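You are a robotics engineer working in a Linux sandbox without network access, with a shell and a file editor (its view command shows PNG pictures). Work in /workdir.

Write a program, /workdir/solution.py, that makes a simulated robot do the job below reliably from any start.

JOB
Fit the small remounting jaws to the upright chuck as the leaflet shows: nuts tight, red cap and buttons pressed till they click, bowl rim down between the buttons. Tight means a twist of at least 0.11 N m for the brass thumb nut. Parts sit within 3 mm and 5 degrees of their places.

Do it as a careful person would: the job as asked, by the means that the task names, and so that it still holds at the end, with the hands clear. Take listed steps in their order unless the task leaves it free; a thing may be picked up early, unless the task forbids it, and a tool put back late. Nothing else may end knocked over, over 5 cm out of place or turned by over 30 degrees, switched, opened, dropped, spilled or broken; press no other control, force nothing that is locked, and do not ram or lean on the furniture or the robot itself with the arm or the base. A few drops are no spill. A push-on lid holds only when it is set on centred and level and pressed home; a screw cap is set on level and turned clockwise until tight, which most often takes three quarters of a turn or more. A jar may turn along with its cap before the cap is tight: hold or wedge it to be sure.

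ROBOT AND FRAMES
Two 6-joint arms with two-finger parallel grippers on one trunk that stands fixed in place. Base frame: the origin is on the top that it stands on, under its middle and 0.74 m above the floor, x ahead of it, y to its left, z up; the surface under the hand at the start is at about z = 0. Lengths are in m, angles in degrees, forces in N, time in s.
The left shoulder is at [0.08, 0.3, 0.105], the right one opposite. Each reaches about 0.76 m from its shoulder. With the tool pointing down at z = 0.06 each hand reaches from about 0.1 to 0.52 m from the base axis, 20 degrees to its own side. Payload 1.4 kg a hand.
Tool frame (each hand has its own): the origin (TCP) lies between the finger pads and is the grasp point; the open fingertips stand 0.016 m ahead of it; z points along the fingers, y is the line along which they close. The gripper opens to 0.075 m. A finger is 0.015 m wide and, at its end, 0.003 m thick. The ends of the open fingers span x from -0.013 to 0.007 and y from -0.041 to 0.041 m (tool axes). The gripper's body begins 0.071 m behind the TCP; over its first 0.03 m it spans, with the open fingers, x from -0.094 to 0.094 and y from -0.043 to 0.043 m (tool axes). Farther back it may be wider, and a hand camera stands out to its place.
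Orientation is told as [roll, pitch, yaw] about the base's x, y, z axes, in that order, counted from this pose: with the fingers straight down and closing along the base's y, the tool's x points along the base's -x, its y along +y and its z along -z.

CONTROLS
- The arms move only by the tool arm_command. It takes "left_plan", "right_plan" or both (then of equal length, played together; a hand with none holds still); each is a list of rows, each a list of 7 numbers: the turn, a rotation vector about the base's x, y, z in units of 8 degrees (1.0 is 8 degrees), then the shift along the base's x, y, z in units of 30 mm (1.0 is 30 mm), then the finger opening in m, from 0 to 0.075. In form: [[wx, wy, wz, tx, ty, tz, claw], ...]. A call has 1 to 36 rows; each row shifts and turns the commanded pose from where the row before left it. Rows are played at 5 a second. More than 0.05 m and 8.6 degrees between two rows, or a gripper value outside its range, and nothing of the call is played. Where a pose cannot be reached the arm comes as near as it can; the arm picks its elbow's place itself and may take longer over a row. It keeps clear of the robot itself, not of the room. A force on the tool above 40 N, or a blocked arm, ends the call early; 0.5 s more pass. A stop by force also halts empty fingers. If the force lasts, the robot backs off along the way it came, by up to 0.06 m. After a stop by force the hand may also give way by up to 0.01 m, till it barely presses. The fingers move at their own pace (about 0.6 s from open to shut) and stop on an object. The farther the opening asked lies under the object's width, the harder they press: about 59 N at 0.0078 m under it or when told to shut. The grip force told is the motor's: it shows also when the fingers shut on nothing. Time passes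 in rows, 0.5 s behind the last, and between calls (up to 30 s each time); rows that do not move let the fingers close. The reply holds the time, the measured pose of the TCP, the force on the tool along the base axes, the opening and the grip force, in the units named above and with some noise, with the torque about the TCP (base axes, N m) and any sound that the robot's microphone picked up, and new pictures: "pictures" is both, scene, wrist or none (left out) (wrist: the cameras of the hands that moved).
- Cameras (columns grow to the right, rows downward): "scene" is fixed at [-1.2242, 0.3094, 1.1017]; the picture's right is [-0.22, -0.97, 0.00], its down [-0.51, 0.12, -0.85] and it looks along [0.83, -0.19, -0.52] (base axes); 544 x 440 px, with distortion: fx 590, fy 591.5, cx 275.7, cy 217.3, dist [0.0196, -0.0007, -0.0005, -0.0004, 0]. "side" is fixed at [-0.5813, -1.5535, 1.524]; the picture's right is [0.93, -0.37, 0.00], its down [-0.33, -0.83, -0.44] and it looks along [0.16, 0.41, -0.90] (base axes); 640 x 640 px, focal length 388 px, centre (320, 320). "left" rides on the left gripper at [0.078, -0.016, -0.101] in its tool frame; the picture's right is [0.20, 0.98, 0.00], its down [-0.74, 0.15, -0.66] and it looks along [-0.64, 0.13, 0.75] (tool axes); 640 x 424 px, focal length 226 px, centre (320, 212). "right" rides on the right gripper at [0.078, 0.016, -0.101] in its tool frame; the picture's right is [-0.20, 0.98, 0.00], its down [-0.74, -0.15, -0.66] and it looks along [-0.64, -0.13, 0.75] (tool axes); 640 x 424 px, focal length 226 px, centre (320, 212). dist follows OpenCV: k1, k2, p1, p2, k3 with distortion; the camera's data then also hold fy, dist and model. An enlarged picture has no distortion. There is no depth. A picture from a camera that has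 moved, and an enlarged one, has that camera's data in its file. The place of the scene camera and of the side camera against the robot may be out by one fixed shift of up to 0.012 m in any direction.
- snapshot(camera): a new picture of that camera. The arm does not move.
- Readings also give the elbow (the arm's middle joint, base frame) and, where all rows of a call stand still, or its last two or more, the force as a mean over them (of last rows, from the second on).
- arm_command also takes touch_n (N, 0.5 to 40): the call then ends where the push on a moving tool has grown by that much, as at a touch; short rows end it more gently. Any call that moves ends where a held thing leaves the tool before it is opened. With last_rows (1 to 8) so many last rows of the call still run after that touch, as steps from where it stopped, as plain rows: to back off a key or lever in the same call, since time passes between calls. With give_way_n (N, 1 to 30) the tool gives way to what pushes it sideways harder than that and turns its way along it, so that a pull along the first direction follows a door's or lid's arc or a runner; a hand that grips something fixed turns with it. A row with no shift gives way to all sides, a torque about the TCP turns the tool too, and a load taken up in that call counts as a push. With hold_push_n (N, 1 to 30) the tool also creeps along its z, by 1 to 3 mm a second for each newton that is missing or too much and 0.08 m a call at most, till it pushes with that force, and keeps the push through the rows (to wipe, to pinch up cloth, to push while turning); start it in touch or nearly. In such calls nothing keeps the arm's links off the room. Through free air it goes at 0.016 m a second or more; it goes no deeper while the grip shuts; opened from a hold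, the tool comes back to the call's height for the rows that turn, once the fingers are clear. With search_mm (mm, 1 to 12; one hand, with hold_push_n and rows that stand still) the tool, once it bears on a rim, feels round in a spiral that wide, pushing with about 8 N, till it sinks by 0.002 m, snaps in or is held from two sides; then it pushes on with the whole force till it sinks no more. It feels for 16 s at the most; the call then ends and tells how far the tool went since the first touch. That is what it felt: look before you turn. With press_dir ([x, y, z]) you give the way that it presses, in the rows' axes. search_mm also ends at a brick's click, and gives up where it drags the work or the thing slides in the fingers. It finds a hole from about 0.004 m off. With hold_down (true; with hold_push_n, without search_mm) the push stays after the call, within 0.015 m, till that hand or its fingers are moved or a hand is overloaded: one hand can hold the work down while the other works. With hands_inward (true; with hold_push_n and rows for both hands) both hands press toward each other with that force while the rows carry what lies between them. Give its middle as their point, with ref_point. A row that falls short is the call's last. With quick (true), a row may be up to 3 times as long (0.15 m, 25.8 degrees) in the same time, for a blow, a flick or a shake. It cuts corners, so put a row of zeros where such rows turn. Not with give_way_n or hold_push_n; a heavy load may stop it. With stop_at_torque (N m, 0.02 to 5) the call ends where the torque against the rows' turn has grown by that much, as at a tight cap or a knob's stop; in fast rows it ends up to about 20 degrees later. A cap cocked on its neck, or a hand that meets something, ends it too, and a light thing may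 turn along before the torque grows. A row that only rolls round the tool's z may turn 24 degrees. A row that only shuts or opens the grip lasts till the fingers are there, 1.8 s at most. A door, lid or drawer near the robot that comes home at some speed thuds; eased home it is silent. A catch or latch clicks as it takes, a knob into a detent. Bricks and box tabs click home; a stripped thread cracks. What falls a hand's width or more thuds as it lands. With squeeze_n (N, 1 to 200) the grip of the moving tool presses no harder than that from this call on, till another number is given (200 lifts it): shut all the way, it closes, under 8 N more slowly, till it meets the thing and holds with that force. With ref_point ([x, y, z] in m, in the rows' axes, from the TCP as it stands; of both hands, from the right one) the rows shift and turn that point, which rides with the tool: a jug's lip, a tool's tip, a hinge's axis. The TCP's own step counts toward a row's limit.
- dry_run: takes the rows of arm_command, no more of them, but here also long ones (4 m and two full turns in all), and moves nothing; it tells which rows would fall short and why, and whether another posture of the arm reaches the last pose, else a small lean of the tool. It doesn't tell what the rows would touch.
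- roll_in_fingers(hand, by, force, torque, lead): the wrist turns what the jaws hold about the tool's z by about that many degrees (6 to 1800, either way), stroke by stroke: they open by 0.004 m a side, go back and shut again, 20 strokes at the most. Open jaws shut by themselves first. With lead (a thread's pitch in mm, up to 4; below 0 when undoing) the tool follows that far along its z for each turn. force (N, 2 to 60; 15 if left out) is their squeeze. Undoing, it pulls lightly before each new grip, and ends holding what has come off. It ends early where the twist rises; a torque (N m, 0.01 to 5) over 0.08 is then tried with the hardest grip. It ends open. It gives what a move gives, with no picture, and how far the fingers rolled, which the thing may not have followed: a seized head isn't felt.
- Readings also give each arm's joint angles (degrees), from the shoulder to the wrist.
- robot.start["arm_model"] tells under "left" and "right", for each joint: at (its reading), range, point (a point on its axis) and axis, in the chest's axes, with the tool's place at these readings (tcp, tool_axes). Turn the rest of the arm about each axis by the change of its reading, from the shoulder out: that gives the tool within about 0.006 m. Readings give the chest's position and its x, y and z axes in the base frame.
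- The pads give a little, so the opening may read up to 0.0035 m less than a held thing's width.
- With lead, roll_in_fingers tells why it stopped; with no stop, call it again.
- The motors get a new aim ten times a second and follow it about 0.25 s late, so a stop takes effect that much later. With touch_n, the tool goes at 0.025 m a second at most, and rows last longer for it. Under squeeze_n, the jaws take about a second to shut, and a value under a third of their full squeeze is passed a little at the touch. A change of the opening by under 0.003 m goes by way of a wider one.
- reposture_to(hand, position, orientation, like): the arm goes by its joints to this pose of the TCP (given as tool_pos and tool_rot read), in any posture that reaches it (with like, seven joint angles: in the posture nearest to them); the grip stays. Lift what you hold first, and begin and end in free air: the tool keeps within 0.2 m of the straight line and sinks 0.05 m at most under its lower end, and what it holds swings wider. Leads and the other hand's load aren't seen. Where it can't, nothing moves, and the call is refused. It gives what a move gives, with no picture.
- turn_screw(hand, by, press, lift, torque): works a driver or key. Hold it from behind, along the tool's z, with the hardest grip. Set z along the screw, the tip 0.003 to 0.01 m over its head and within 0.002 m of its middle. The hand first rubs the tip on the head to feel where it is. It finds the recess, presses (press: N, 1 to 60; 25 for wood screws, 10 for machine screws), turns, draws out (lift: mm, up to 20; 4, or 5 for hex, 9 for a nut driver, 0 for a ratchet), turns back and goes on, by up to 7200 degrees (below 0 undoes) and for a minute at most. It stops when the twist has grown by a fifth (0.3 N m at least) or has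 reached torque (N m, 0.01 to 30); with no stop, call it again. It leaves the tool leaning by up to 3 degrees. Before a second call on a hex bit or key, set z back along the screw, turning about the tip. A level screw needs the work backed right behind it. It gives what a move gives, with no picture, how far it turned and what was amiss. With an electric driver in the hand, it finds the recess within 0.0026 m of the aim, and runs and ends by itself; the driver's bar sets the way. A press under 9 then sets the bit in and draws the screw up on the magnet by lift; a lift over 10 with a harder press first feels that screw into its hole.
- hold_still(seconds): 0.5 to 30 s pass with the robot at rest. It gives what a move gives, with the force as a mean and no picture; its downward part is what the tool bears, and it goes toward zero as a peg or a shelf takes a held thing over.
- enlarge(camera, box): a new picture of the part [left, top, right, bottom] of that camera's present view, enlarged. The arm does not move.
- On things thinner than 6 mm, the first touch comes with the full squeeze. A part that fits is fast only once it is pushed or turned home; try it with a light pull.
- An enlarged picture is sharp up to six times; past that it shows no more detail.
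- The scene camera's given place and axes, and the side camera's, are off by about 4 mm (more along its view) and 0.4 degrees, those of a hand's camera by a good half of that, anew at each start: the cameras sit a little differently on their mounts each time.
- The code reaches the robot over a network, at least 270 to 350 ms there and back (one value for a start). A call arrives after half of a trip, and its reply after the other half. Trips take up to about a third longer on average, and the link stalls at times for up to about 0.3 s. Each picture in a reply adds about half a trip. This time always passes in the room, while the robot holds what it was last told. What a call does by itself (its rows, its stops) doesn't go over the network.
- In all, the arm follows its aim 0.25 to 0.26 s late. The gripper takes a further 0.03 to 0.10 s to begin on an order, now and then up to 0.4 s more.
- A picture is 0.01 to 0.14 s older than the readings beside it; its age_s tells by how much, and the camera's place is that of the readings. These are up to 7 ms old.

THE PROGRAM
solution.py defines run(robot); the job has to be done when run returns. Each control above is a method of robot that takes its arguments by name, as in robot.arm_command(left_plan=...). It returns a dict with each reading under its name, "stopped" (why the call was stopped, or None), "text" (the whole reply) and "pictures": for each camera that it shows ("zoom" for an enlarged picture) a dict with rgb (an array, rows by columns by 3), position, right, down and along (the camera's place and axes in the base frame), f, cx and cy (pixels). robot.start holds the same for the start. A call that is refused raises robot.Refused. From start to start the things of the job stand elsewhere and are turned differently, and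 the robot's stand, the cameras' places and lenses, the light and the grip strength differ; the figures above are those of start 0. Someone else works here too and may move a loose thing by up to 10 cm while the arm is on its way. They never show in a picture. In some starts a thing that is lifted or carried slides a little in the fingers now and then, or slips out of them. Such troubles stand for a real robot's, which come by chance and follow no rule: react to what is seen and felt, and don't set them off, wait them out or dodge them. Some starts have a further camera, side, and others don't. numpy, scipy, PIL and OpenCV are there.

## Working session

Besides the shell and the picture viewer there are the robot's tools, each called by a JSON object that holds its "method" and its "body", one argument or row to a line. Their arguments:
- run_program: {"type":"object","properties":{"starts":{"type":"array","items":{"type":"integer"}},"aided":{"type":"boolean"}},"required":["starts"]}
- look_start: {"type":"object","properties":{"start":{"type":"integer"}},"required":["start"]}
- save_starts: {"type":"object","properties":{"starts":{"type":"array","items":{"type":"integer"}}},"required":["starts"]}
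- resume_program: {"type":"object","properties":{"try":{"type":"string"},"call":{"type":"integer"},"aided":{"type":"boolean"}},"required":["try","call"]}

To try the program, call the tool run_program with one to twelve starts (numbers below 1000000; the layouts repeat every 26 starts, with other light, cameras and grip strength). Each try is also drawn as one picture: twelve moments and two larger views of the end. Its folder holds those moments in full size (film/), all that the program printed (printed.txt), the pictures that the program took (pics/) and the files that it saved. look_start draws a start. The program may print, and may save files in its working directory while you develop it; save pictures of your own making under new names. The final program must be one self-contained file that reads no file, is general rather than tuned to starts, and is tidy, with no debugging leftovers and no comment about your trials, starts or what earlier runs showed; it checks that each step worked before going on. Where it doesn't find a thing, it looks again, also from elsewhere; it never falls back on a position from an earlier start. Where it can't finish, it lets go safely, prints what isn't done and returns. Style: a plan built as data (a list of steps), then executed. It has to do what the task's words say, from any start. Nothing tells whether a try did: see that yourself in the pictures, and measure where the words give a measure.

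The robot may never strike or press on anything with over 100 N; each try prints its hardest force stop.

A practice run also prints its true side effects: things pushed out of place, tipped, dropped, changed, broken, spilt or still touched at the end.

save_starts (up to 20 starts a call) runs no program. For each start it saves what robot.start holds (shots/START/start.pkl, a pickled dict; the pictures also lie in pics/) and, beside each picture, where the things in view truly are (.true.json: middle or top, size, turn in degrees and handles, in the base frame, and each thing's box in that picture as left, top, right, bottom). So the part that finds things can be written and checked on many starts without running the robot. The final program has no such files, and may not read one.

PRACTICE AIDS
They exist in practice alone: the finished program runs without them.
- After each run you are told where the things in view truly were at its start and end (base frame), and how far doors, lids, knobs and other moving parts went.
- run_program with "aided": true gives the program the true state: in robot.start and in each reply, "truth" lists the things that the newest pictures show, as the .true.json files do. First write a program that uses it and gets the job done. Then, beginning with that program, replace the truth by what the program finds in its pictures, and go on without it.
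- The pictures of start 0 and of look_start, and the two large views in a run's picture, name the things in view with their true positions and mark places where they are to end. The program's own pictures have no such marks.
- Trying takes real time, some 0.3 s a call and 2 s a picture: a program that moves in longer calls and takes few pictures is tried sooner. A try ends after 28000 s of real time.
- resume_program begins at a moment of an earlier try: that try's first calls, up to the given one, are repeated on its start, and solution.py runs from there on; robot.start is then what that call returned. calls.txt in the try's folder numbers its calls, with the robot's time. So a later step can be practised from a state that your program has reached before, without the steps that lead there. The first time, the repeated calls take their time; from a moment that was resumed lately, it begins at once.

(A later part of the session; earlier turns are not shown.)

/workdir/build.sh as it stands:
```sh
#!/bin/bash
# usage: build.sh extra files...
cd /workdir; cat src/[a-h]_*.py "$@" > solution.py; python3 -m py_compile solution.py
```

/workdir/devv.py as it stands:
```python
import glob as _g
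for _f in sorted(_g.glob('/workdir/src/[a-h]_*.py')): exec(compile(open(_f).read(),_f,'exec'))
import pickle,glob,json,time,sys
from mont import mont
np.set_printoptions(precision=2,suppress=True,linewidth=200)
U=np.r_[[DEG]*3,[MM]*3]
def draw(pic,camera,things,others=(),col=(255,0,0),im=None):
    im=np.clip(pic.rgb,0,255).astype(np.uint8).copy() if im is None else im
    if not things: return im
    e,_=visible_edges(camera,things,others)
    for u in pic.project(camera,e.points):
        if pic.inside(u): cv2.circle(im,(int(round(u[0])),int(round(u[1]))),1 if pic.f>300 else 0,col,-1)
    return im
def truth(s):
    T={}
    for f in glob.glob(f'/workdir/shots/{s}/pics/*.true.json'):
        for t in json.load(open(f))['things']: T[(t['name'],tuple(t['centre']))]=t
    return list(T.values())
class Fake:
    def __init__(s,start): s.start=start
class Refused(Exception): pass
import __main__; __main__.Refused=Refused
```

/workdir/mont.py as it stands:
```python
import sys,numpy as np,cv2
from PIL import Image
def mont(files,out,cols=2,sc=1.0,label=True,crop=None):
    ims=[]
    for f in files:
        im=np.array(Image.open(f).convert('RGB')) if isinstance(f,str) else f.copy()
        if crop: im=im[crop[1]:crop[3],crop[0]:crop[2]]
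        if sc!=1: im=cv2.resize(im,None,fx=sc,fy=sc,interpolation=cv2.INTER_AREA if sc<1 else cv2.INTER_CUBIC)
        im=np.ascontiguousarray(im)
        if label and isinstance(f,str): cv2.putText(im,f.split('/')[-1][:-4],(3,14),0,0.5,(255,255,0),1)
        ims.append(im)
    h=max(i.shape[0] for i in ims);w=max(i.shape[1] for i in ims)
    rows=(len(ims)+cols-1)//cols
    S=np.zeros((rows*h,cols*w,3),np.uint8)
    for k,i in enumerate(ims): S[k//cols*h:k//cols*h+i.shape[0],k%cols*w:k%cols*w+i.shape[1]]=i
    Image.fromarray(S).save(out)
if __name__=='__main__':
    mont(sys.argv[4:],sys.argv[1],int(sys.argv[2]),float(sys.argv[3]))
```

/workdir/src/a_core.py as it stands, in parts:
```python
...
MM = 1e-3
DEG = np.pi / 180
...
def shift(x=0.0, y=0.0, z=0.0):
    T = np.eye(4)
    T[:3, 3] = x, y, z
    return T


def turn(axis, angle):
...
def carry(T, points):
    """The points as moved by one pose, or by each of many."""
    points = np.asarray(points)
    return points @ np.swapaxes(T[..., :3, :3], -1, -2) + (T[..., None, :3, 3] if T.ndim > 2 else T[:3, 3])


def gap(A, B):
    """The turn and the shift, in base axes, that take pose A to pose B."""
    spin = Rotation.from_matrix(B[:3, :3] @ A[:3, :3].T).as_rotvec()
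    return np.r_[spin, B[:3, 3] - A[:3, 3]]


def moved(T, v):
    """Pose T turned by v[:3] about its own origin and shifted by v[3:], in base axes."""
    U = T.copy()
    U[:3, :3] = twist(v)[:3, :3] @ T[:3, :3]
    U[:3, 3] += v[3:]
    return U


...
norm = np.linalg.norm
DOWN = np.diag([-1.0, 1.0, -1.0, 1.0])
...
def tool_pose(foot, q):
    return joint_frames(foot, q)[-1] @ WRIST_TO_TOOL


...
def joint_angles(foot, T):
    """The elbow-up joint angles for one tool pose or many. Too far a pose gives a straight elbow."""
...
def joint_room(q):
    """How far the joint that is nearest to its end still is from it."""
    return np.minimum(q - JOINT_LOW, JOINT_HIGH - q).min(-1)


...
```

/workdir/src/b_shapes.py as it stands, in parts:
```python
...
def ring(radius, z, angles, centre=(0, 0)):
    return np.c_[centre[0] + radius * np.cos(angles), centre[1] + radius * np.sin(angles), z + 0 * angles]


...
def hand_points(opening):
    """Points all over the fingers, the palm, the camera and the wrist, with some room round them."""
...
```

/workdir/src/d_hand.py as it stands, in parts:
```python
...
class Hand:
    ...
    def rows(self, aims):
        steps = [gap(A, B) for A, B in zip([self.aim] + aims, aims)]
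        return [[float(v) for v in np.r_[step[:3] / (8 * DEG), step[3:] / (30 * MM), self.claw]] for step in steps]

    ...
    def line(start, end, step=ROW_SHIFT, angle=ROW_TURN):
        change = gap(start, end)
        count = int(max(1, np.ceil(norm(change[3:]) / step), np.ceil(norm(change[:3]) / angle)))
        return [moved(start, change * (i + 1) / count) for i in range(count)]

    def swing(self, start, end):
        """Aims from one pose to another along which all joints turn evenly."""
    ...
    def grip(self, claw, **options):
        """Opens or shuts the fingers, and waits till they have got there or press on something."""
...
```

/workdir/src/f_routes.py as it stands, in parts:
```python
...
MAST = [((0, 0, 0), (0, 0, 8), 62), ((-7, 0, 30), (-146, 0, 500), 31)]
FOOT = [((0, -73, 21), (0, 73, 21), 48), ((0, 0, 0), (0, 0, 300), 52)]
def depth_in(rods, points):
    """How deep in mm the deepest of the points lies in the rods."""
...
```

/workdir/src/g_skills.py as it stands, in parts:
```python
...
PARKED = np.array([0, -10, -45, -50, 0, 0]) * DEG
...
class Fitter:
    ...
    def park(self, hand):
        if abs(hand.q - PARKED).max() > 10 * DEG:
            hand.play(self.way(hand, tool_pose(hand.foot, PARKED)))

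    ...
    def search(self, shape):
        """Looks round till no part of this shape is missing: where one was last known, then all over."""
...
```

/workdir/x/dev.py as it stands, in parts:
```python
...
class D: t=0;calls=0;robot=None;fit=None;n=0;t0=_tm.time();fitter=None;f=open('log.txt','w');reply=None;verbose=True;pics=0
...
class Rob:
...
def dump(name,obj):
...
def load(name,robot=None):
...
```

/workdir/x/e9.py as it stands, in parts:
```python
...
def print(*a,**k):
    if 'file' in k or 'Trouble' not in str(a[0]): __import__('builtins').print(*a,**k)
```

```bash
cd /workdir && for s in 112 113 114 116 118 120 123; do echo "== $s"; grep -B7 -A1 "TROUBLE" runs/042_start$s/log.txt | grep -v steer | cut -c1-170 | head -24; done
```

```text
== 112
 422.3 #236   hold True q0.85 n69 [-0.06  0.03  0.34 -0.36  0.48  0.03] op 0.0209
 422.3 #236   look r chuck True q0.61 n491 [ 0.02  0.05 -0.03  0.19 -0.41  0.04]
 422.3 #236   aim tip [ 0.21  0.02 13.49] lean 0.0
 426.4 #238   press 3 F [1.66, 0.83, 3.08] off [-0.67  0.33 -1.06 -0.71  4.98]
 429.9 #239   follow 6 3 off [ 0.45 -1.18  0.08 -0.57] M 0.05 op 0.0209 sq 53.9
 432.1 #240   press -5 F [0.3, -0.16, -1.44] off [ 2.87  1.4   6.25  3.75 12.45]
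 432.1 #240 TROUBLE a nut doesn't hold in its place
 434.3 #244   hold True q0.81 n65 [-0.05  0.02  1.14  0.16 -0.    0.01] op 0.0209
== 113
  90.4 #34   confirm cap True [ 0.1  0.  -8. ] lean 2.2
  90.4 #34 STEP quarter
  90.4 #34 PICK right quarter [208. -67.   6.] lean 0 tilt 5 q [ 61.   8.  31. -37.   5.  81.] real 185
  99.6 #37   look r quarter False q0.08 n14 [ 0.11 -0.07 -0.3   4.03  7.06  0.68]
  99.6 #37   look r quarter False q1.00 n16 [ 0.2  -0.   -0.05 -0.23  1.03  1.2 ]
  99.6 #38   lies? quarter [109. -82.   1.] lean 1
  99.6 #38   found quarter [143. -35.   7.] lean 0 q0.97 n172 [-0.04 -0.08 -0.    0.24 -0.18  0.24]
  99.6 #38 TROUBLE a quarter is not where it was
 103.5 #40 PICK right quarter [ 306. -351.    6.] lean 0 tilt 5 q [-18.   3.  37. -38.  -5. -82.] real 211
== 114
1321.8 #716   aim tip [-1.08  1.96 13.88] lean 0.9
1323.7 #718   hold True q0.80 n20 [-0.02  0.    0.38 -0.03  0.05  0.03] op 0.0161
1323.7 #718   look l chuck True q0.61 n681 [-0.05 -0.02 -0.    0.26 -0.32  0.08]
1323.7 #718   measure quarter False q0.25 n28 [ 0.01 -0.02  0.04 -0.12  0.13  0.  ]
1323.7 #718   aim tip [-0.63  0.92 13.86] lean 0.4
1327.8 #720   press 3 F [1.04, -2.57, 9.14] off [-0.25 -0.19 -1.56  1.69  8.79]
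1329.0 #721 TROUBLE a button doesn't go into its place
1330.1 #724   hold True q0.92 n23 [-0.03  0.01 -0.49  0.05 -0.17  0.06] op 0.0161
== 116
 177.4 #80 PICK left quarter [457. 184.   6.] lean 0 tilt 12 q [-18.  35.  -9. -30. -11. -82.] real 402
 191.6 #84   look l quarter False q0.00 n0 [ 0.  0. -0.  0. -0.  0.]
 191.6 #84   look l board True q1.00 n52 [ 0.24  0.06  0.01 -1.35  0.13  0.48]
 191.6 #84   look l chuck False q0.00 n0 [0. 0. 0. 0. 0. 0.]
 191.6 #85   lies? quarter [440. 191.   0.] lean 0
 191.6 #86   lies? quarter [317. 219.  -0.] lean 0
 191.6 #86   found quarter [375. 210.   6.] lean 0 q0.99 n169 [-0.01  0.01  0.01 -0.01 -0.01 -0.02]
 191.6 #86 TROUBLE a quarter is not where it was
 196.7 #88 PICK left quarter [375. 210.   6.] lean 0 tilt 12 q [-18.  17.  18. -39. -11. -82.] real 436
--
 456.2 #242   hold True q0.77 n57 [ 0.07 -0.02  0.32 -0.11  0.12 -0.03] op 0.0206
 456.2 #242   look l chuck True q0.73 n516 [ 0.    0.03  0.06  0.28  0.03 -0.15]
 456.2 #242   aim tip [ 2.08 -3.59 23.94] lean 1.1
 460.2 #244   press 3 F [2.06, -2.48, 3.72] off [ 0.06  0.17  2.08 -4.28  6.44]
 463.7 #245   follow 6 3 off [0.6  1.34 1.48 0.54] M 0.02 op 0.0206 sq 58.0
 466.0 #246   press -5 F [0.76, -0.63, -0.55] off [-2.82  0.89  4.07 -3.56 17.28]
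 466.0 #246 TROUBLE a nut doesn't hold in its place
 467.1 #249   hold True q0.91 n69 [ 0.11 -0.02 -0.25  0.22 -0.21  0.06] op 0.0206
== 118
  91.7 #33 STEP quarter
  91.7 #33 PICK right quarter [464. -61.   6.] lean 0 tilt 5 q [ 25.  48. -30. -18.  -5. -73.] real 177
 100.0 #36   look r quarter False q0.07 n12 [-0.02  0.01 -0.41  2.79 -4.39  0.71]
 100.0 #36   look r quarter True q0.97 n90 [-0.5  -0.29 -0.05 -0.22  1.55  1.37]
 100.0 #36   look r chuck True q0.71 n84 [ 0.2  -0.07 -0.06  0.71  0.04  0.2 ]
 100.0 #37   lies? quarter [ 531. -112.   -0.] lean 0
 100.0 #37   found quarter [ 476. -132.    6.] lean 0 q0.89 n143 [-0.    0.01  0.    0.   -0.   -0.  ]
 100.0 #37 TROUBLE a quarter is not where it was
 104.1 #39 PICK right quarter [ 476. -132.    6.] lean 0 tilt 5 q [ 19.  41. -17. -22.  -6. -89.] real 204
--
 433.7 #237   hold True q0.87 n65 [-0.04  0.02  0.07 -0.07  0.11 -0.  ] op 0.0202
 433.7 #237   look r chuck True q0.58 n515 [-0.04 -0.01 -0.04  0.02 -0.4  -0.06]
 433.7 #237   aim tip [ 0.62  0.42 12.85] lean 0.5
 437.5 #239   press 3 F [0.86, 1.03, 3.38] off [ 0.32 -0.65  2.62  1.66  5.71]
 440.9 #240   follow 6 3 off [ 0.1  -1.18 -1.19  0.04] M 0.01 op 0.0202 sq 57.2
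 443.2 #241   press -5 F [0.35, -0.16, -1.15] off [ 1.76  0.15  2.11  0.41 13.21]
 443.2 #241 TROUBLE a nut doesn't hold in its place
 445.3 #245   hold True q0.81 n62 [-0.06  0.02  0.54  0.14 -0.24 -0.08] op 0.0207
== 120
 261.7 #99   look l quarter True q0.96 n161 [-0.07 -0.02 -0.88  1.11 -0.81  0.53]
 264.4 #100   held [ 0.05  0.01  0.52  0.25 -1.19  0.7 ] op 0.0581
 264.4 #100 PUT left [338. 242.  72.]
 267.1 #102    << ['stopped in row 8 (left hand): the held thing left the tool; the commanded pose is now the measured one']
 267.1 #102   SETTLE off [ 39.44  22.01 -31.94  10.66   3.46  53.47] F [0.3, 0.4, 0.4]
 267.1 #102 TROUBLE the left hand stopped: stopped in row 8 (left hand): the held thing left the tool; the commanded pose is now the measured one
 268.4 #105   hold True q0.96 n161 [-0.07 -0.02 -0.88  1.11 -0.81  0.53] op 0.0
== 123
 965.9 #509 PICK right button [364.  59.  21.] lean 0 tilt 12 q [ 51.  45. -30. -29.  -0.  -6.] real 2028
 974.0 #512   look r board True q0.97 n112 [ 0.11  0.05 -0.22 -0.16 -0.26  0.78]
 974.0 #512   look r button False q0.16 n7 [ 0.   -0.   -0.    0.85 -0.27 -0.02]
 974.0 #512   look r bowl True q1.00 n24 [-0.02  0.05 -0.08 -0.12 -1.86 -0.26]
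 974.0 #512   look r board True q0.97 n112 [ 0.02 -0.   -0.   -0.01 -0.    0.02]
 974.0 #513   lies? button [361. 185.  18.] lean 0
 974.0 #513   found button [361. 185.  21.] lean 1 q1.00 n44 [-0.23  0.05 -0.    0.24  0.59 -0.38]
 974.0 #513 TROUBLE a button is not where it was
 980.2 #515 PICK right button [405.  60.  21.] lean 0 tilt 20 q [ 46.  45. -30. -35.  11.  27.] real 2048
--
1170.3 #632 PICK left button [404. 142.  21.] lean 0 tilt 20 q [-25.  17.  16. -50.   5.   6.] real 2476
1177.5 #635   look l board True q0.96 n72 [ 0.17  0.01  0.78 -1.53  0.57 -0.35]
1177.5 #635   look l button False q0.11 n5 [-0.    0.    0.   -0.37  0.18 -0.04]
1177.5 #635   look l bowl True q0.90 n60 [ 0.04 -0.   -0.01  0.5   0.24  0.39]
1177.5 #635   look l board True q0.96 n76 [ 0.02  0.    0.04 -0.03 -0.01 -0.01]
1177.5 #636   lies? button [401. 185.  18.] lean 0
1177.5 #636   found button [401. 185.  21.] lean 0 q0.93 n41 [ 0.14  0.02  0.01  0.08  0.03 -0.08]
1177.5 #636 TROUBLE a button is not where it was
1183.8 #638 PICK left button [361. 184.  21.] lean 0 tilt 20 q [-20.   5.  30. -53.  -3. -17.] real 2501
```

```bash
cd /workdir && grep -E "found (button|nut|cap|board)|PICK.*(button)|TROUBLE" runs/042_start123/log.txt | cut -c1-110 | head -50; ls runs/042_start123/*fail*
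```

```text
  32.5 #7   found board [358.  91.   9.] lean 0 q0.90 n122 [ 0.03 -0.4  -0.78 -3.87 -5.25  1.91]
  32.5 #7   found cap [356.   7.  23.] lean 0 q0.66 n47 [-0.01 -0.   -0.03  1.28  0.54 -0.07]
  32.5 #7   found nut [300.  39.  25.] lean 0 q0.80 n78 [-0.01  0.   -0.01 -1.55 -0.24  0.01]
  32.5 #7   found nut [297. 187.  25.] lean 0 q0.66 n63 [ 0.02 -0.01  0.02 -1.14  0.75  0.04]
  32.5 #7   found nut [315.  92.  25.] lean 0 q0.77 n75 [-0.01 -0.01  0.01 -0.66  1.58 -0.01]
  32.5 #7   found nut [316. 133.  25.] lean 0 q0.82 n80 [-0.01 -0.02  0.01  0.06  1.29 -0.03]
  32.5 #7   found button [358. 133.  21.] lean 0 q1.00 n44 [-0.03 -0.   -0.01  3.4   0.64 -0.12]
  32.5 #7   found button [401. 132.  21.] lean 0 q1.00 n44 [-0.02  0.01  0.02  3.46 -0.02 -0.13]
  32.5 #7   found button [400.  90.  21.] lean 0 q1.00 n44 [-0.01  0.01 -0.01  2.67 -0.22 -0.09]
  32.5 #7   found button [358.  91.  21.] lean 0 q1.00 n44 [-0.01 -0.    0.01  2.84  0.61 -0.09]
  32.5 #7   found button [399.  48.  21.] lean 0 q1.00 n44 [ 0.01  0.01 -0.02  5.11 -0.29 -0.11]
  32.5 #7   found button [357.  49.  21.] lean 0 q1.00 n44 [ 0.01 -0.    0.01  5.23  0.59 -0.1 ]
  32.5 #7   found button [359. 133.  21.] lean 0 q1.00 n23 [-0.01 -0.    0.   12.83 -2.44 -0.05]
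  47.0 #10   found button [390. 156.  21.] lean 0 q0.71 n24 [-0.08 -0.01  0.01  1.92  3.11 -0.56]
  47.0 #10   found button [352.  70.  21.] lean 0 q0.98 n43 [-0.18 -0.04  0.02  2.96  3.59 -1.1 ]
 929.3 #488 PICK right button [363.  59.  21.] lean 0 tilt 12 q [ 51.  45. -30. -29.  -0.  -6.] real 1944
 965.9 #509 PICK right button [364.  59.  21.] lean 0 tilt 12 q [ 51.  45. -30. -29.  -0.  -6.] real 2028
 974.0 #513   found button [361. 185.  21.] lean 1 q1.00 n44 [-0.23  0.05 -0.    0.24  0.59 -0.38]
 974.0 #513 TROUBLE a button is not where it was
 980.2 #515 PICK right button [405.  60.  21.] lean 0 tilt 20 q [ 46.  45. -30. -35.  11.  27.] real 2048
1017.1 #539 PICK right button [363. 101.  21.] lean 0 tilt 20 q [ 53.  46. -31. -35.   9.  20.] real 2130
1051.5 #559 PICK right button [405. 102.  21.] lean 0 tilt 27 q [ 49.  46. -30. -42.  13.  24.] real 2207
1087.2 #581 PICK right button [362. 143.  21.] lean 0 tilt 27 q [ 55.  47. -31. -43.  10.  17.] real 2284
1125.4 #605 PICK left button [404. 144.  21.] lean 0 tilt 27 q [-25.  11.  24. -60.   6.   6.] real 2373
1170.3 #632 PICK left button [404. 142.  21.] lean 0 tilt 20 q [-25.  17.  16. -50.   5.   6.] real 2476
1177.5 #636   found button [401. 185.  21.] lean 0 q0.93 n41 [ 0.14  0.02  0.01  0.08  0.03 -0.08]
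1177.5 #636 TROUBLE a button is not where it was
1183.8 #638 PICK left button [361. 184.  21.] lean 0 tilt 20 q [-20.   5.  30. -53.  -3. -17.] real 2501
1219.6 #662 PICK left button [401. 185.  21.] lean 0 tilt 20 q [-17.  14.  19. -49.  -8. -32.] real 2590
runs/042_start123/m0513_pickfail.jpg
runs/042_start123/m0636_pickfail.jpg
```

```bash
cd /workdir && ls runs/*/probe.pkl; grep -l probe.pkl t*.py | while read f; do echo "== $f"; cat $f | head -60; done
```

```text
runs/030_start13/probe.pkl
runs/030_start20/probe.pkl
== t12.py
from devv import *
import re,collections
from scipy.optimize import minimize
S=[]
for fn in glob.glob('runs/030_*/probe.pkl'):
    out,foot,lfoot=pickle.load(open(fn,'rb'));S+=out
print(foot,lfoot)
C=collections.Counter();X=[]
for T,q,claw,n,t in S:
    m=re.search(r'would fall short: row ([\d, ]+) \(row \d+: (.*?);',t)
    if not m: y=0
    else:
        rows=[int(v) for v in m[1].split(',')]
        y=0 if n not in rows else (1 if 'body' in m[2] else None)
        if y==1 and 'another posture' in t: y=None
    C[y,m[2][:8] if m else '']+=1
    if y is not None: X.append((T,q,claw,y))
print(C)
P=np.array([carry(T,hand_points(c)) for T,q,c,y in X]);Y=np.array([x[3] for x in X]);Q=np.array([x[1] for x in X])
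def seg(P,a,b):
    d=b-a;t=np.clip(((P-a[...,None,:])*d[...,None,:]).sum(-1)/(d*d).sum(-1)[...,None],0,1);return norm(P-a[...,None,:]-t[...,None]*d[...,None,:],axis=-1).min(-1)
old=np.max([r-apart(P,p) for p,r in [(np.zeros(3),.07),(foot,.1),(lfoot,.1)]],axis=(0,2))
def report(name,d):
    print(name,[(int(lo),int(((d>=lo*MM)&(d<(lo+10)*MM)).sum()),round(float(Y[(d>=lo*MM)&(d<(lo+10)*MM)].mean()),2)) for lo in range(-30,50,10) if ((d>=lo*MM)&(d<(lo+10)*MM)).any()])

def elbow(foot,q): return foot+ring(SHOULDER_OUT+UPPER_ARM*np.sin(q[:,1]),UPPER_ARM*np.cos(q[:,1]),q[:,0])
def shoulder(foot,q): return foot+ring(SHOULDER_OUT,0*q[:,0],q[:,0])
def model(v,parts=False):
    v=np.array(v)*MM;D=[v[0]-seg(P,np.array([v[9],0,0.03]),np.array([v[6],0,0.5])),v[7]-seg(P,np.zeros(3),np.array([0,0,1e-3+abs(v[8])]))]
    for f,q in((foot,Q),(lfoot,PARKED[None])):
        g=f*[1,1,0]
        D+=[v[1]-seg(P,g+[0,-v[2],v[3]],g+[0,v[2],v[3]]),v[4]-seg(P,g,g+[0,0,v[5]]),v[10]-seg(P,shoulder(f,q),shoulder(f,q)+[0,0,1e-3])]
    return np.array(D) if parts else np.max(D,0)
def loss(v):
    d=model(v)/(3*MM);return np.logaddexp(0,np.where(Y==1,-d,d)).clip(0,4).sum()
r=minimize(loss,[30,48,70,24,50,100,-100,58,36,0,50],method='Powell',options=dict(xtol=.05,ftol=.003));print(r.x,r.fun)
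report('new',model(r.x));print(np.bincount(model(r.x,True).argmax(0)[Y==1]))
d=model(r.x)
for i in np.flatnonzero((Y==1)&(d<-12*MM))[:8]: print((X[i][0][:3,3]/MM).round(),(Q[i]/DEG).round(),round(d[i]/MM),model(r.x,True)[:,i].argmax())
```

```bash
cd /workdir && cat > x/e10.py <<'E'
def run(robot):
    R=Rob(robot);f=D.fitter=Fitter(R);w=f.world;Lh,Rh=w.hands
    f.park(Lh);f.park(Rh)
    rng=np.random.default_rng(int(abs(robot.start['right_tool_pos'][2])*1e5));out=[]
    while len(out)<600:
        h=w.hands[len(out)%2]
        want=[.075,.037,.02][len(out)//200]
        if abs(h.claw-want)>.001: h.grip(want)
        other=rng.random()<.2
        c=w.hands[1-len(out)%2].foot if other else h.foot
        az=rng.uniform(-100,100)*DEG;z=rng.uniform(.008,.07)
        O=turn(2,rng.uniform(-np.pi,np.pi))@turn(0,rng.uniform(-15,15)*DEG*(rng.random()<.5))@turn(1,-rng.uniform(-15,41)*DEG)@DOWN
        Ts=np.array([shift(*(c*[1,1,0]+ring(r,z,np.array([az]))[0]))@O for r in np.arange(.21,.05,-.006)])
        q=joint_angles(h.foot,Ts)
        ok=(joint_room(q)>3*DEG)&np.array([norm(gap(tool_pose(h.foot,a),T)[3:])<MM for a,T in zip(q,Ts)])
        n=np.argmin(np.r_[ok,False])
        if n<14: continue
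        Ts=Ts[:n];q=q[:n]
        aims=h.swing(h.aim,tool_pose(h.foot,np.r_[q[0,0]*.7,.2,-.1,-.6,0,q[0,5]]))
        aims=aims[::-(len(aims)//4+1)][::-1];aims+=h.line(aims[-1],Ts[0],1,1)
        if len(aims)+n-1>36: continue
        try: t=robot.dry_run(**{h.name+'_plan':h.rows(aims+list(Ts[1:]))})['text']
        except robot.Refused as e: continue
        out.append((h.name,other,Ts,q,h.claw,len(aims),t))
    _pk.dump((out,Lh.foot,Rh.foot),open('probe.pkl','wb'))
E
./build.sh x/dev.py x/e10.py
```

```text
(no output)
```

{"method": "run_program", "body": {
  "starts": [13,20]
}}

```text
start 13: the program ran to its end; ended at 254 s after 606 calls; force stops 0; side effects: none; picture: runs/043_start13/film.png
truly, at the start (base frame, m): small plywood quarter middle [0.146, -0.188, 0.006], turned 4.0 degrees; small plywood quarter middle [0.299, -0.244, 0.006], turned -96.0 degrees; small plywood quarter middle [0.401, -0.26, 0.006], turned -90.0 degrees; small plywood quarter middle [0.368, 0.193, 0.006], turned -87.0 degrees; rough ash bowl middle [0.504, 0.3, 0.032], turned -96.0 degrees; button board middle [0.231, 0.189, 0.009], turned -85.0 degrees; leaflet middle [0.543, -0.06, 0.133], turned -90.0 degrees; walnut floor disc middle [0.403, -0.55, 0.012], turned -90.0 degrees; padauk wedge middle [0.263, -0.515, 0.012], turned -90.0 degrees; maple wedge middle [0.193, -0.515, 0.012], turned -90.0 degrees; maple wedge middle [0.263, -0.6, 0.012], turned -90.0 degrees; walnut wedge middle [0.193, -0.6, 0.012], turned -90.0 degrees
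truly, at the end (base frame, m): small plywood quarter middle [0.146, -0.188, 0.006], turned 4.0 degrees; small plywood quarter middle [0.299, -0.244, 0.006], turned -96.0 degrees; small plywood quarter middle [0.401, -0.26, 0.006], turned -90.0 degrees; small plywood quarter middle [0.368, 0.193, 0.006], turned -87.0 degrees; rough ash bowl middle [0.504, 0.3, 0.032], turned -96.0 degrees

start 20: the program ran to its end; ended at 248 s after 606 calls; force stops 0; side effects: none; picture: runs/043_start20/film.png
truly, at the start (base frame, m): small plywood quarter middle [0.165, -0.216, 0.006], turned 2.0 degrees; small plywood quarter middle [0.148, -0.405, 0.006], turned -10.0 degrees; small plywood quarter middle [0.355, -0.388, 0.006], turned 119.0 degrees; small plywood quarter middle [0.396, 0.132, 0.006], turned -91.0 degrees; rough ash bowl middle [0.572, 0.218, 0.032], turned -102.0 degrees; leaflet middle [0.643, -0.16, 0.133], turned -90.0 degrees; button board middle [0.239, 0.034, 0.009], turned -106.0 degrees; padauk wedge middle [0.363, -0.615, 0.012], turned -90.0 degrees; maple wedge middle [0.293, -0.615, 0.012], turned -90.0 degrees; walnut floor disc middle [0.503, -0.65, 0.012], turned -90.0 degrees; maple wedge middle [0.363, -0.7, 0.012], turned -90.0 degrees; walnut wedge middle [0.293, -0.7, 0.012], turned -90.0 degrees
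truly, at the end (base frame, m): small plywood quarter middle [0.165, -0.216, 0.006], turned 2.0 degrees; small plywood quarter middle [0.148, -0.405, 0.006], turned -10.0 degrees; small plywood quarter middle [0.355, -0.388, 0.006], turned 119.0 degrees; small plywood quarter middle [0.396, 0.132, 0.006], turned -91.0 degrees; rough ash bowl middle [0.572, 0.218, 0.032], turned -102.0 degrees
```

```bash
cd /workdir && ls runs/043_start13 runs/043_start20 && cat > t25.py <<'E'
from devv import *
import re,collections
S=[]
for fn in sorted(glob.glob('runs/043_*/probe.pkl')):
    out,lfoot,rfoot=pickle.load(open(fn,'rb'));S+=[(o,{'left':lfoot,'right':rfoot}) for o in out];print(lfoot,rfoot)
C=collections.Counter();X=[]
for (name,other,Ts,q,claw,n,t),feet in S:
    m=re.search(r'would fall short: row ([\d, ]+) \(row (\d+): (.*?);',t)
    if not m: k=len(Ts);why='free'
    else: k=int(m[2])-n;why=m[3][:32]
    C[why,other,k<=0]+=1
    if k>0: X.append(dict(name=name,other=other,Ts=Ts,q=q,claw=claw,k=k,hit='meet' in why,why=why,feet=feet))
for k,v in sorted(C.items()): print(k,v)
pickle.dump(X,open('/tmp/probe.pkl','wb'))
def old(T,claw,feet):
    P=carry(T,hand_points(claw))
    return np.max([depth_in(FOOT,P-f*[1,1,0]) for f in feet.values()]+[depth_in(MAST,P)],axis=0)
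for other in (False,True):
  for claw in (.075,.037,.02):
    d=np.array([old(x['Ts'][x['k']-1:x['k']+1],x['claw'],x['feet']).mean() for x in X if x['hit'] and x['other']==other and x['claw']==claw])
    print(other,claw,len(d),np.percentile(d,[0,2,10,50,90,98,100]).round())
E
python3 t25.py
```

```text
runs/043_start13:
calls.txt
film
film.png
log.txt
pics
printed.txt
probe.pkl
solution.py

runs/043_start20:
calls.txt
film
film.png
log.txt
pics
printed.txt
probe.pkl
solution.py
[0.06 0.3  0.11] [ 0.06 -0.3   0.11]
[0.06 0.3  0.1 ] [ 0.06 -0.3   0.1 ]
('free', False, False) 13
('free', True, False) 2
('the arm would meet the other arm', True, False) 15
("the arm would meet the robot's b", False, False) 1081
("the arm would meet the robot's b", False, True) 64
("the arm would meet the robot's b", True, False) 21
("the arm would meet the robot's b", True, True) 4
False 0.075 361 [-16. -13. -10.   3.  32.  44.  49.]
False 0.037 359 [-10.  -7.  -4.   6.  31.  46.  49.]
False 0.02 361 [-24.  -6.  -2.   8.  32.  44.  49.]
True 0.075 8 [-5. -5. -5. -1.  5.  6.  6.]
True 0.037 15 [-5. -5. -5.  3. 12. 14. 14.]
True 0.02 13 [-10.  -9.  -4.   5.  14.  16.  16.]
```

```bash
cd /workdir && cat > t26.py <<'E'
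from devv import *
import collections
X=[x for x in pickle.load(open('/tmp/probe.pkl','rb')) if x['hit'] and not x['other']]
G=collections.defaultdict(list)
for x in X:
    A,B=x['Ts'][x['k']-1:x['k']+1];T=moved(A,gap(A,B)/2);f=x['feet'][x['name']]*[1,1,0]
    H=hand_points(x['claw']);P=carry(T,H)-f
    D=np.array([[depth_in([r],p[None]) for p in P[:,None].reshape(-1,3)] for r in FOOT])
    r,i=np.unravel_index(D.argmax(),D.shape);h=H[i]/MM
    part='tip' if h[2]>-15 else 'finger' if h[2]>-59 else 'root' if h[2]<-61 and h[2]>-63 else 'palm' if h[2]>-61 else 'cam' if h[0]>50 else 'wrist'
    G[r,part].append((D.max(),*(P[i]/MM),*h))
for k,v in sorted(G.items()):
    v=np.array(v);print(k,len(v),np.percentile(v[:,0],[0,5,50,95,100]).round(),'z',np.percentile(v[:,3],[0,50,100]).round())
    for j in np.argsort(v[:,0])[[0,len(v)//2,-1]]: print('     ',v[j].round())
E
python3 t26.py; grep "PICK.*nut" runs/026_start13/log.txt | cut -c1-120 | head
```

```text
(np.int64(0), 'cam') 50 [-41.   2.  15.  34.  46.] z [20. 47. 67.]
      [ -41.  -73. -108.   59.  101.   42.  -81.]
      [ 15. -18. 100.  30. 101. -42. -81.]
      [  46.    1.   42.   22.  117.  -42. -102.]
(np.int64(0), 'finger') 73 [-12.  -8.  -2.   4.   8.] z [24. 43. 71.]
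      [-12.  33. -74.  71. -52. -54. -36.]
      [  -2.   37. -103.   38.   -9.  -22.  -23.]
      [  8.  35.  92.  24.   7. -38. -23.]
(np.int64(0), 'palm') 28 [-6. -4.  0. 12. 16.] z [40. 61. 71.]
      [ -6.  29. -60.  66.  18.  54. -60.]
      [  1.  -4. -87.  66.  18.  54. -60.]
      [ 16. -15.  87.  46.  18. -54. -60.]
(np.int64(0), 'root') 2 [-7. -7. -6. -5. -4.] z [55. 56. 57.]
      [  -7.   20. -109.   57.  -74.  -66.  -62.]
      [  -4.   27. -103.   55.    7.  -66.  -62.]
      [  -4.   27. -103.   55.    7.  -66.  -62.]
(np.int64(0), 'tip') 192 [-10.  -6.   1.   9.  13.] z [12. 36. 62.]
      [-10.  53. -91.  36.   6.  42.   6.]
      [  1.  18. 110.  44.   2. -41.  14.]
      [ 13. -10. 106.  20.   8.  37.  14.]
(np.int64(1), 'cam') 333 [-7.  3. 17. 45. 51.] z [ 34. 120. 194.]
      [ -7. -24.  54.  93. 101. -42. -81.]
      [  17.   13.  -32.   94.  117.  -28. -102.]
      [  51.   -0.   -1.  126.  117.  -42. -102.]
(np.int64(1), 'palm') 147 [-10.  -7.   1.   9.  13.] z [ 59. 102. 138.]
      [-10. -14. -60. 105. -82. -54. -60.]
      [  1.  43.  26.  69.  -2. -54. -60.]
      [ 13.  39.  -2.  85.  18.  54. -60.]
(np.int64(1), 'root') 61 [-16. -15. -11.  -5.  -2.] z [ 64. 105. 133.]
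      [-16.  67. -13.  78. -74.  66. -62.]
      [-11.  59.  20.  96.   7.  66. -62.]
      [ -2.  52. -16.  64.   7.  66. -62.]
(np.int64(1), 'wrist') 195 [-9. -2. 14. 41. 47.] z [120. 256. 315.]
      [  -9.   22.   57.  143.   12.  -50. -130.]
      [  14.   -2.  -38.  255.   12.   50. -240.]
      [  47.   -2.    5.  205.   12.  -50. -240.]
 275.3 #130 PICK right nut [195. 138.  25.] tilt 12 q [ 74.  41. -24. -32.   2.  -1.] real 364
 325.6 #157 PICK right nut [180. 179.  25.] tilt 20 q [ 77.  41. -24. -39.  -4. -19.] real 426
 372.1 #186 PICK left nut [191. 222.  25.] tilt 12 q [-27. -25.  53. -29.  12.  73.] real 493
 422.7 #215 PICK left nut [168. 275.  25.] tilt 12 q [ -9. -35.  58. -20.  13.  85.] real 567
 426.2 #218 PICK left nut [168. 275.  25.] tilt 12 q [-14. -35.  58. -19. -11. -90.] real 569
 428.9 #221 PICK left nut [168. 275.  25.] tilt 5 q [-23. -34.  58. -23.  -4. -65.] real 571
 431.4 #224 PICK left nut [168. 275.  25.] tilt 5 q [  0. -33.  57. -24.   5.  61.] real 573
 433.9 #227 PICK left nut [168. 275.  25.] tilt 20 q [-21. -34.  57. -18.  20.  98.] real 575
 436.6 #230 PICK left nut [168. 275.  25.] tilt 5 q [-20. -31.  56. -27.  -3. -39.] real 578
 439.3 #233 PICK left nut [168. 275.  25.] tilt 20 q [  -2.  -33.   57.  -16.  -19. -103.] real 579
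```

```bash
cd /workdir && grep -E "PICK.*(nut|button)|STEP|Gave|END" runs/026_start13/log.txt | cut -c1-120 | tail -32; cat runs/026_start13/printed.txt | tail -3 | cut -c1-200
```

```text
  74.1 #12 STEP cap
 110.9 #36 STEP quarter
 275.3 #130 STEP nut
 275.3 #130 PICK right nut [195. 138.  25.] tilt 12 q [ 74.  41. -24. -32.   2.  -1.] real 364
 325.6 #157 PICK right nut [180. 179.  25.] tilt 20 q [ 77.  41. -24. -39.  -4. -19.] real 426
 372.1 #186 PICK left nut [191. 222.  25.] tilt 12 q [-27. -25.  53. -29.  12.  73.] real 493
 422.7 #215 PICK left nut [168. 275.  25.] tilt 12 q [ -9. -35.  58. -20.  13.  85.] real 567
 426.2 #218 PICK left nut [168. 275.  25.] tilt 12 q [-14. -35.  58. -19. -11. -90.] real 569
 428.9 #221 PICK left nut [168. 275.  25.] tilt 5 q [-23. -34.  58. -23.  -4. -65.] real 571
 431.4 #224 PICK left nut [168. 275.  25.] tilt 5 q [  0. -33.  57. -24.   5.  61.] real 573
 433.9 #227 PICK left nut [168. 275.  25.] tilt 20 q [-21. -34.  57. -18.  20.  98.] real 575
 436.6 #230 PICK left nut [168. 275.  25.] tilt 5 q [-20. -31.  56. -27.  -3. -39.] real 578
 439.3 #233 PICK left nut [168. 275.  25.] tilt 20 q [  -2.  -33.   57.  -16.  -19. -103.] real 579
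 441.9 #236 PICK left nut [168. 275.  25.] tilt 5 q [ -4. -30.  56. -27.   4.  35.] real 581
 480.2 #257 STEP tighten
1017.6 #497 STEP button
1017.6 #497 PICK right button [238. 141.  21.] tilt 12 q [ 69.  46. -32. -29.   4.   4.] real 1242
1058.7 #523 PICK left button [280. 144.  21.] tilt 20 q [-34.  -6.  41. -52.   2.   5.] real 1317
1102.5 #547 PICK right button [235. 183.  21.] tilt 20 q [ 71.  47. -33. -36.   4.   2.] real 1393
1163.0 #583 PICK left button [277. 186.  21.] tilt 12 q [-26.  -4.  38. -44.   0.  -2.] real 1496
1200.1 #602 PICK left button [232. 225.  21.] tilt 12 q [-21. -16.  48. -37.  10.  51.] real 1556
1233.0 #620 PICK left button [274. 228.  21.] tilt 5 q [-17.  -1.  36. -38.   1.   3.] real 1610
1270.2 #644 PICK left button [230. 268.  21.] tilt 5 q [ -3. -15.  48. -34.   5.  49.] real 1679
1311.8 #669 PICK left button [271. 270.  21.] tilt 5 q [ -3.  -4.  40. -37.   4.  34.] real 1755
1359.5 #698 STEP bowl
1399.7 #719 END real 1912 s, pictures 288
Trying again: the left hand can't get there
Trying again: the left hand can't get there
All steps are done.
```

```bash
cd /workdir && cat > t27.py <<'E'
from devv import *
from scipy.optimize import least_squares
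X=[x for x in pickle.load(open('/tmp/probe.pkl','rb')) if x['hit'] and not x['other']]
T=[];Q=[];CL=[];SD=[]
for x in X:
    A,B=x['Ts'][x['k']-1:x['k']+1];t=moved(A,gap(A,B)/2);t[:2,3]-=x['feet'][x['name']][:2];t[:3,3]/=MM
    T.append(t);Q.append(x['q'][x['k']-1:x['k']+1].mean(0));CL.append(x['claw']/MM);SD.append(1 if x['name']=='right' else -1)
T,Q,CL,SD=map(np.array,(T,Q,CL,SD));N=len(T)
def seg(P,a,b):
    d=b-a;o=P-a[...,None,:];t=np.clip((o*d[...,None,:]).sum(-1)/((d*d).sum(-1)[...,None]+1e-9),0,1);return norm(o-t[...,None]*d[...,None,:],axis=-1)
def spheres(v):
    # capsules on the gripper: finger x2 (mirrored, moving), palm, body, camera
    s=np.linspace(0,1,7)[:,None];P=[];R=[];tag=[]
    for j,(a,b,r) in enumerate([(v[0:3],v[3:6],v[6]),(v[7:10],v[10:13],v[13])]):
        p=a+(b-a)*s
        for side in (1,-1):
            P.append((p+np.array([0,1,0])*CL[:,None,None]/2)*[1,side,1]);R+=[r]*7;tag+=[j]*7
    a=v[14:17];P.append(np.tile(a+(a*[1,-1,1]-a)*s,(N,1,1)));R+=[v[17]]*7;tag+=[2]*7
    a=v[18:21];P.append(np.tile(a+(a*[1,-1,1]-a)*s,(N,1,1)));R+=[v[21]]*7;tag+=[3]*7
    a=np.array([-44,0,v[22]]);P.append(np.tile(a+(np.array([-44,0,-240])-a)*s,(N,1,1)));R+=[v[23]]*7;tag+=[4]*7
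    P.append((v[24:27]*np.c_[np.ones(N),SD,np.ones(N)])[:,None]);R+=[v[27]];tag+=[5]
    P=np.concatenate(P,1);return np.einsum('nij,nkj->nki',T[:,:3,:3],P)+T[:,None,:3,3],np.array(R),np.array(tag)
def boxd(P,c,h):
    d=abs(P-c)-h;return norm(np.maximum(d,0),axis=-1)+np.minimum(d.max(-1),0)
def depth(v):
    P,R,tag=spheres(v[:28]);w=v[28:];A=np.array
    out=ring(1,0*Q[:,0],Q[:,0]);side=np.cross([0,0,1],out);c=out*w[9]+[0,0,w[10]]
    sh=out*20+[0,0,105];el=sh+(out*np.sin(Q[:,1:2])+np.array([0,0,1])*np.cos(Q[:,1:2]))*264
    D=[w[0]-boxd(P,A([w[1],0,0]),A([w[2],w[3],w[4]])),w[5]-seg(P,A([w[6],0,w[7]]),A([w[6],0,w[8]])),w[11]-seg(P,c-side*w[12],c+side*w[12]),w[13]-seg(P,sh,el)]
    return np.array(D)+R,tag
def res(v,k):
    D,_=depth(v);m=D.max((0,2));return np.r_[m+np.log(np.exp((D-m[None,:,None])/k).sum((0,2)))*k,(v-v0)*.05]
v0=np.array([0,2,12, 0,15,-60,5, -8,2,10,-60,15,-60,5, -10,30,-75,20, -70,30,-75,20, -90,35, 78,16,-100,10, 15,0,30,90,45, 45,0,20,80, 10,100,35,10,25],float)
best=None;rng=np.random.default_rng(int(sys.argv[1]))
for trial in range(3):
    v=v0+rng.normal(0,4,len(v0))*(trial>0)
    for k in (2,.5): r=least_squares(res,v,args=(k,),loss='soft_l1',f_scale=2,max_nfev=25,diff_step=None);v=r.x
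    print(round(r.cost),np.percentile(r.fun[:N],[0,1,5,50,95,99,100]).round(1),flush=True)
    if best is None or r.cost<best.cost: best=r
v=best.x;print(v[:28].round(),v[28:].round())
D,tag=depth(v);import collections
print(sorted(collections.Counter((int(a),int(tag[b])) for a,b in (np.unravel_index(D[:,i].argmax(),D[:,i].shape) for i in range(N))).items()))
E
(OMP_NUM_THREADS=1 timeout 500 python3 t27.py 1 > /tmp/a.txt 2>&1 & OMP_NUM_THREADS=1 timeout 500 python3 t27.py 2 > /tmp/b.txt 2>&1; wait); cat /tmp/a.txt /tmp/b.txt
```

```text
2624 [-57.7  -6.4  -4.1  -0.    4.7   8.6  14.6]
2640 [-57.8  -6.6  -4.1  -0.    4.5   8.5  14.9]
2441 [-57.9  -6.2  -4.    0.    4.3   8.   14.7]
[  -0.   -0.    4.    0.   21.  -65.    8.  -22.  -10.  -19.  -61.   11.  -70.   20.   -9.   35.  -81.   10.  -90.   11.  -84.   38.  -90.   37.   84.   18. -115.   15.] [ 34.   1.   6.  75.  46.  55.  -4.  20.  97.  18. 115.  19.  37.  46.]
[((0, 0), 298), ((0, 1), 55), ((0, 3), 10), ((0, 5), 23), ((1, 0), 1), ((1, 5), 11), ((2, 0), 1), ((2, 5), 48), ((3, 0), 230), ((3, 1), 44), ((3, 2), 91), ((3, 3), 3), ((3, 4), 3), ((3, 5), 263)]
2624 [-57.7  -6.4  -4.1  -0.    4.7   8.6  14.6]
2614 [-57.8  -6.6  -4.1  -0.1   4.6   8.5  15.6]
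2445 [-57.9  -6.3  -4.    0.    4.3   8.1  14.7]
[  -0.   -0.    4.    0.   21.  -65.    8.  -22.  -10.  -18.  -61.   11.  -70.   20.   -8.   36.  -81.    9.  -89.   11.  -84.   39.  -90.   37.   84.   18. -115.   15.] [ 34.   1.   7.  75.  46.  50.   1.  20. 110.  16. 113.  24.  32.  46.]
[((0, 0), 299), ((0, 1), 54), ((0, 3), 10), ((0, 5), 23), ((1, 0), 1), ((1, 5), 6), ((2, 0), 2), ((2, 5), 53), ((3, 0), 227), ((3, 1), 44), ((3, 2), 91), ((3, 3), 5), ((3, 4), 4), ((3, 5), 262)]
```

```bash
cd /workdir && cat > t28.py <<'E'
from devv import *
from scipy.optimize import least_squares
import collections
X=[x for x in pickle.load(open('/tmp/probe.pkl','rb')) if x['hit']]
T=[];Q=[];CL=[];SD=[];OT=[]
for x in X:
    A,B=x['Ts'][x['k']-1:x['k']+1];t=moved(A,gap(A,B)/2);nm=x['name'] if not x['other'] else {'left':'right','right':'left'}[x['name']]
    t[:2,3]-=x['feet'][nm][:2];t[:3,3]/=MM
    T.append(t);Q.append(PARKED if x['other'] else x['q'][x['k']-1:x['k']+1].mean(0));CL.append(x['claw']);SD.append(1 if x['name']=='right' else -1);OT.append(x['other'])
T,Q,CL,SD,OT=map(np.array,(T,Q,CL,SD,OT));N=len(T)
def seg(P,a,b):
    d=b-a;o=P-a[...,None,:];t=np.clip((o*d[...,None,:]).sum(-1)/((d*d).sum(-1)[...,None]+1e-9),0,1);return norm(o-t[...,None]*d[...,None,:],axis=-1)
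H=np.array([hand_points(c) for c in CL])/MM
P=np.einsum('nij,nkj->nki',T[:,:3,:3],H)+T[:,None,:3,3]
def depth(w):
    A=np.array;out=ring(1,0*Q[:,0],Q[:,0]);sh=out*20+[0,0,105];d=out*np.sin(Q[:,1:2])+np.array([0,0,1])*np.cos(Q[:,1:2])
    return np.array([w[0]-seg(P,A([0,-w[1],w[2]]),A([0,w[1],w[2]])),w[3]-seg(P,sh+d*w[4],sh+d*264),w[5]-seg(P,A([0,0,0]),A([0,0,w[6]]))])
def res(v): return depth(v).max((0,2))
v=least_squares(res,[48,73,21,45,0,40,80],loss='soft_l1',f_scale=3).x;print(v.round());r=res(v)
print(np.percentile(r[~OT],[0,1,5,50,95,99,100]).round(1),np.percentile(r[OT],[0,1,5,50,95,99,100]).round(1))
D=depth(v);G=collections.defaultdict(list)
for i in range(N):
    a,b=np.unravel_index(D[:,i].argmax(),D[:,i].shape);h=H[i,b]
    part='tip' if h[2]>-15 else 'finger' if h[2]>-59 else 'root' if h[2]<-61 and h[2]>-63 else 'palm' if h[2]>-61 else 'cam' if h[0]>50 else 'wrist'
    G[int(a),part].append(r[i])
for k,x in sorted(G.items()): print(k,len(x),np.percentile(x,[0,5,50,95,100]).round())
for i in np.argsort(r)[:6]: print(r[i].round(),T[i,:3,3].round(),(Q[i]/DEG).round(),CL[i],OT[i])
E
python3 t28.py
```

```text
[ 44.  74.  26.  26. -24. -22. -33.]
[-41.2 -16.2 -11.7  -0.1  19.8  25.5  40.2] [-70.3 -55.2 -22.3  -3.4   4.9   8.5  10.1]
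(0, 'cam') 111 [-16.  -8.  10.  29.  40.]
(0, 'finger') 90 [-14.  -7.  -3.   3.   5.]
(0, 'palm') 50 [-41.  -7.   1.  12.  17.]
(0, 'root') 3 [-8. -8. -7. -5. -5.]
(0, 'tip') 240 [-70.  -7.  -1.   6.  13.]
(1, 'cam') 268 [-20.  -9.   4.  21.  26.]
(1, 'finger') 26 [-19. -18. -14.  -9.  -7.]
(1, 'palm') 275 [-27. -12.  -1.   9.  16.]
(1, 'root') 48 [-20. -15.  -8.  -3.  -1.]
(1, 'tip') 1 [-7. -7. -7. -7. -7.]
(1, 'wrist') 5 [-7. -7.  1.  2.  2.]
-70.0 [ 53. 200.  61.] [  0. -10. -45. -50.   0.   0.] 0.037 True
-41.0 [  29. -193.   28.] [-98.  -6.  44. -33.  33.  71.] 0.02 False
-27.0 [ 79. -86.  65.] [  0. -10. -45. -50.   0.   0.] 0.02 True
-21.0 [ 78. 117.  29.] [ 33. -31.  60. -39.  12. -32.] 0.02 False
-21.0 [111.  54.   9.] [  0. -10. -45. -50.   0.   0.] 0.02 True
-20.0 [103. 121.  67.] [ 57. -45.  57. -38.   1.  35.] 0.075 False
```

```bash
cd /workdir && cat > t29.py <<'E'
exec(open('t28.py').read().split('H=np.array')[0])
A=np.array
def pts(v):
    f=np.linspace([v[0:3],v[3:6]],[v[6:9],v[9:12]],5).reshape(-1,3)
    f=f+A([0,1,0])*CL[:,None,None]/MM/2
    b=np.tile(np.linspace([v[12:15],v[15:18]],[v[12:15]*[1,-1,1],v[15:18]*[1,-1,1]],3).reshape(-1,3),(N,1,1))
    c=(v[18:21]*np.c_[np.ones(N),SD,np.ones(N)])[:,None]
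    H=np.concatenate([f,f*[1,-1,1],b,c],1);tag=[0]*20+[1]*6+[2]
    return np.einsum('nij,nkj->nki',T[:,:3,:3],H)+T[:,None,:3,3],tag
def depth(v):
    P,tag=pts(v);w=v[21:]
    out=ring(1,0*Q[:,0],Q[:,0]);sh=out*20+[0,0,105];d=out*np.sin(Q[:,1:2])+A([0,0,1])*np.cos(Q[:,1:2])
    return A([w[0]-seg(P,A([0,-w[1],w[2]]),A([0,w[1],w[2]])),w[3]-seg(P,sh+d*w[4],sh+d*264),w[5]-seg(P,A([0,0,0]),A([0,0,w[6]]))]),tag
def res(v,k):
    D,_=depth(v);m=D.max((0,2));return np.r_[m+np.log(np.exp((D-m[None,:,None])/k).sum((0,2)))*k,(v-v0)*.08]
v=v0=A([0,0,8,-8,0,8,0,21,-65,-70,21,-65, -9,35,-81,-100,35,-84, 88,18,-115, 44,75,35,54,0,55,90],float)
for k in (2,.5,.1): v=least_squares(res,v,args=(k,),loss='soft_l1',f_scale=3,max_nfev=30).x
v=v.round();print(v[:12],v[12:21],v[21:]);D,tag=depth(v);r=D.max((0,2))
print(np.percentile(r[~OT],[0,1,5,50,95,99,100]).round(1),np.percentile(r[OT],[0,1,5,50,95,99,100]).round(1))
G=collections.defaultdict(list)
for i in range(N):
    a,b=np.unravel_index(D[:,i].argmax(),D[:,i].shape);G[int(a),tag[b]].append(r[i])
for k,x in sorted(G.items()): print(k,len(x),np.percentile(x,[0,5,50,95,100]).round())
for i in np.argsort(r)[:8]: print(r[i].round(),T[i,:3,3].round(),(Q[i]/DEG).round(),CL[i],OT[i])
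E
python3 t29.py
```

```text
[ -4.  -5.   3. -46.   8. -40.  -4.  15. -62. -75.  19. -78.] [ -11.   30.  -80.  -82.   27.  -66.   85.   18. -114.] [ 57.  67.  41.  60.  -1.  72. 110.]
[-58.8  -6.8  -4.6  -0.2   4.7   8.3  19.1] [-74.7 -56.   -9.5  -0.6   3.1   7.9  10.5]
(0, 0) 380 [-75.  -5.  -1.   4.   6.]
(0, 1) 6 [-6. -5. -2.  0.  1.]
(0, 2) 26 [-9. -8.  0. 16. 19.]
(1, 0) 277 [-9. -3.  1.  5. 11.]
(1, 1) 92 [-8. -4.  0.  6. 10.]
(1, 2) 233 [-6. -4. -0.  5. 11.]
(2, 0) 16 [-9. -7.  1.  7.  7.]
(2, 1) 4 [-21. -18.  -1.  -0.  -0.]
(2, 2) 83 [-6. -4. -1.  7.  8.]
-75.0 [ 53. 200.  61.] [  0. -10. -45. -50.   0.   0.] 0.037 True
-59.0 [  29. -193.   28.] [-98.  -6.  44. -33.  33.  71.] 0.02 False
-21.0 [ 79. -86.  65.] [  0. -10. -45. -50.   0.   0.] 0.02 True
-10.0 [164.  81.  10.] [ 51. -20.  61. -42. -11.  98.] 0.075 False
-9.0 [ 106. -127.   22.] [-73. -27.  61. -40.  37.  75.] 0.037 False
-9.0 [129.  -2.  11.] [-32. -19.  60. -31.   8. -79.] 0.075 False
-9.0 [134. -16.  21.] [-21. -29.  60. -30.  -4. -87.] 0.075 False
-9.0 [ -12. -147.   14.] [-88. -23.  57. -40.   6.  49.] 0.02 False
```

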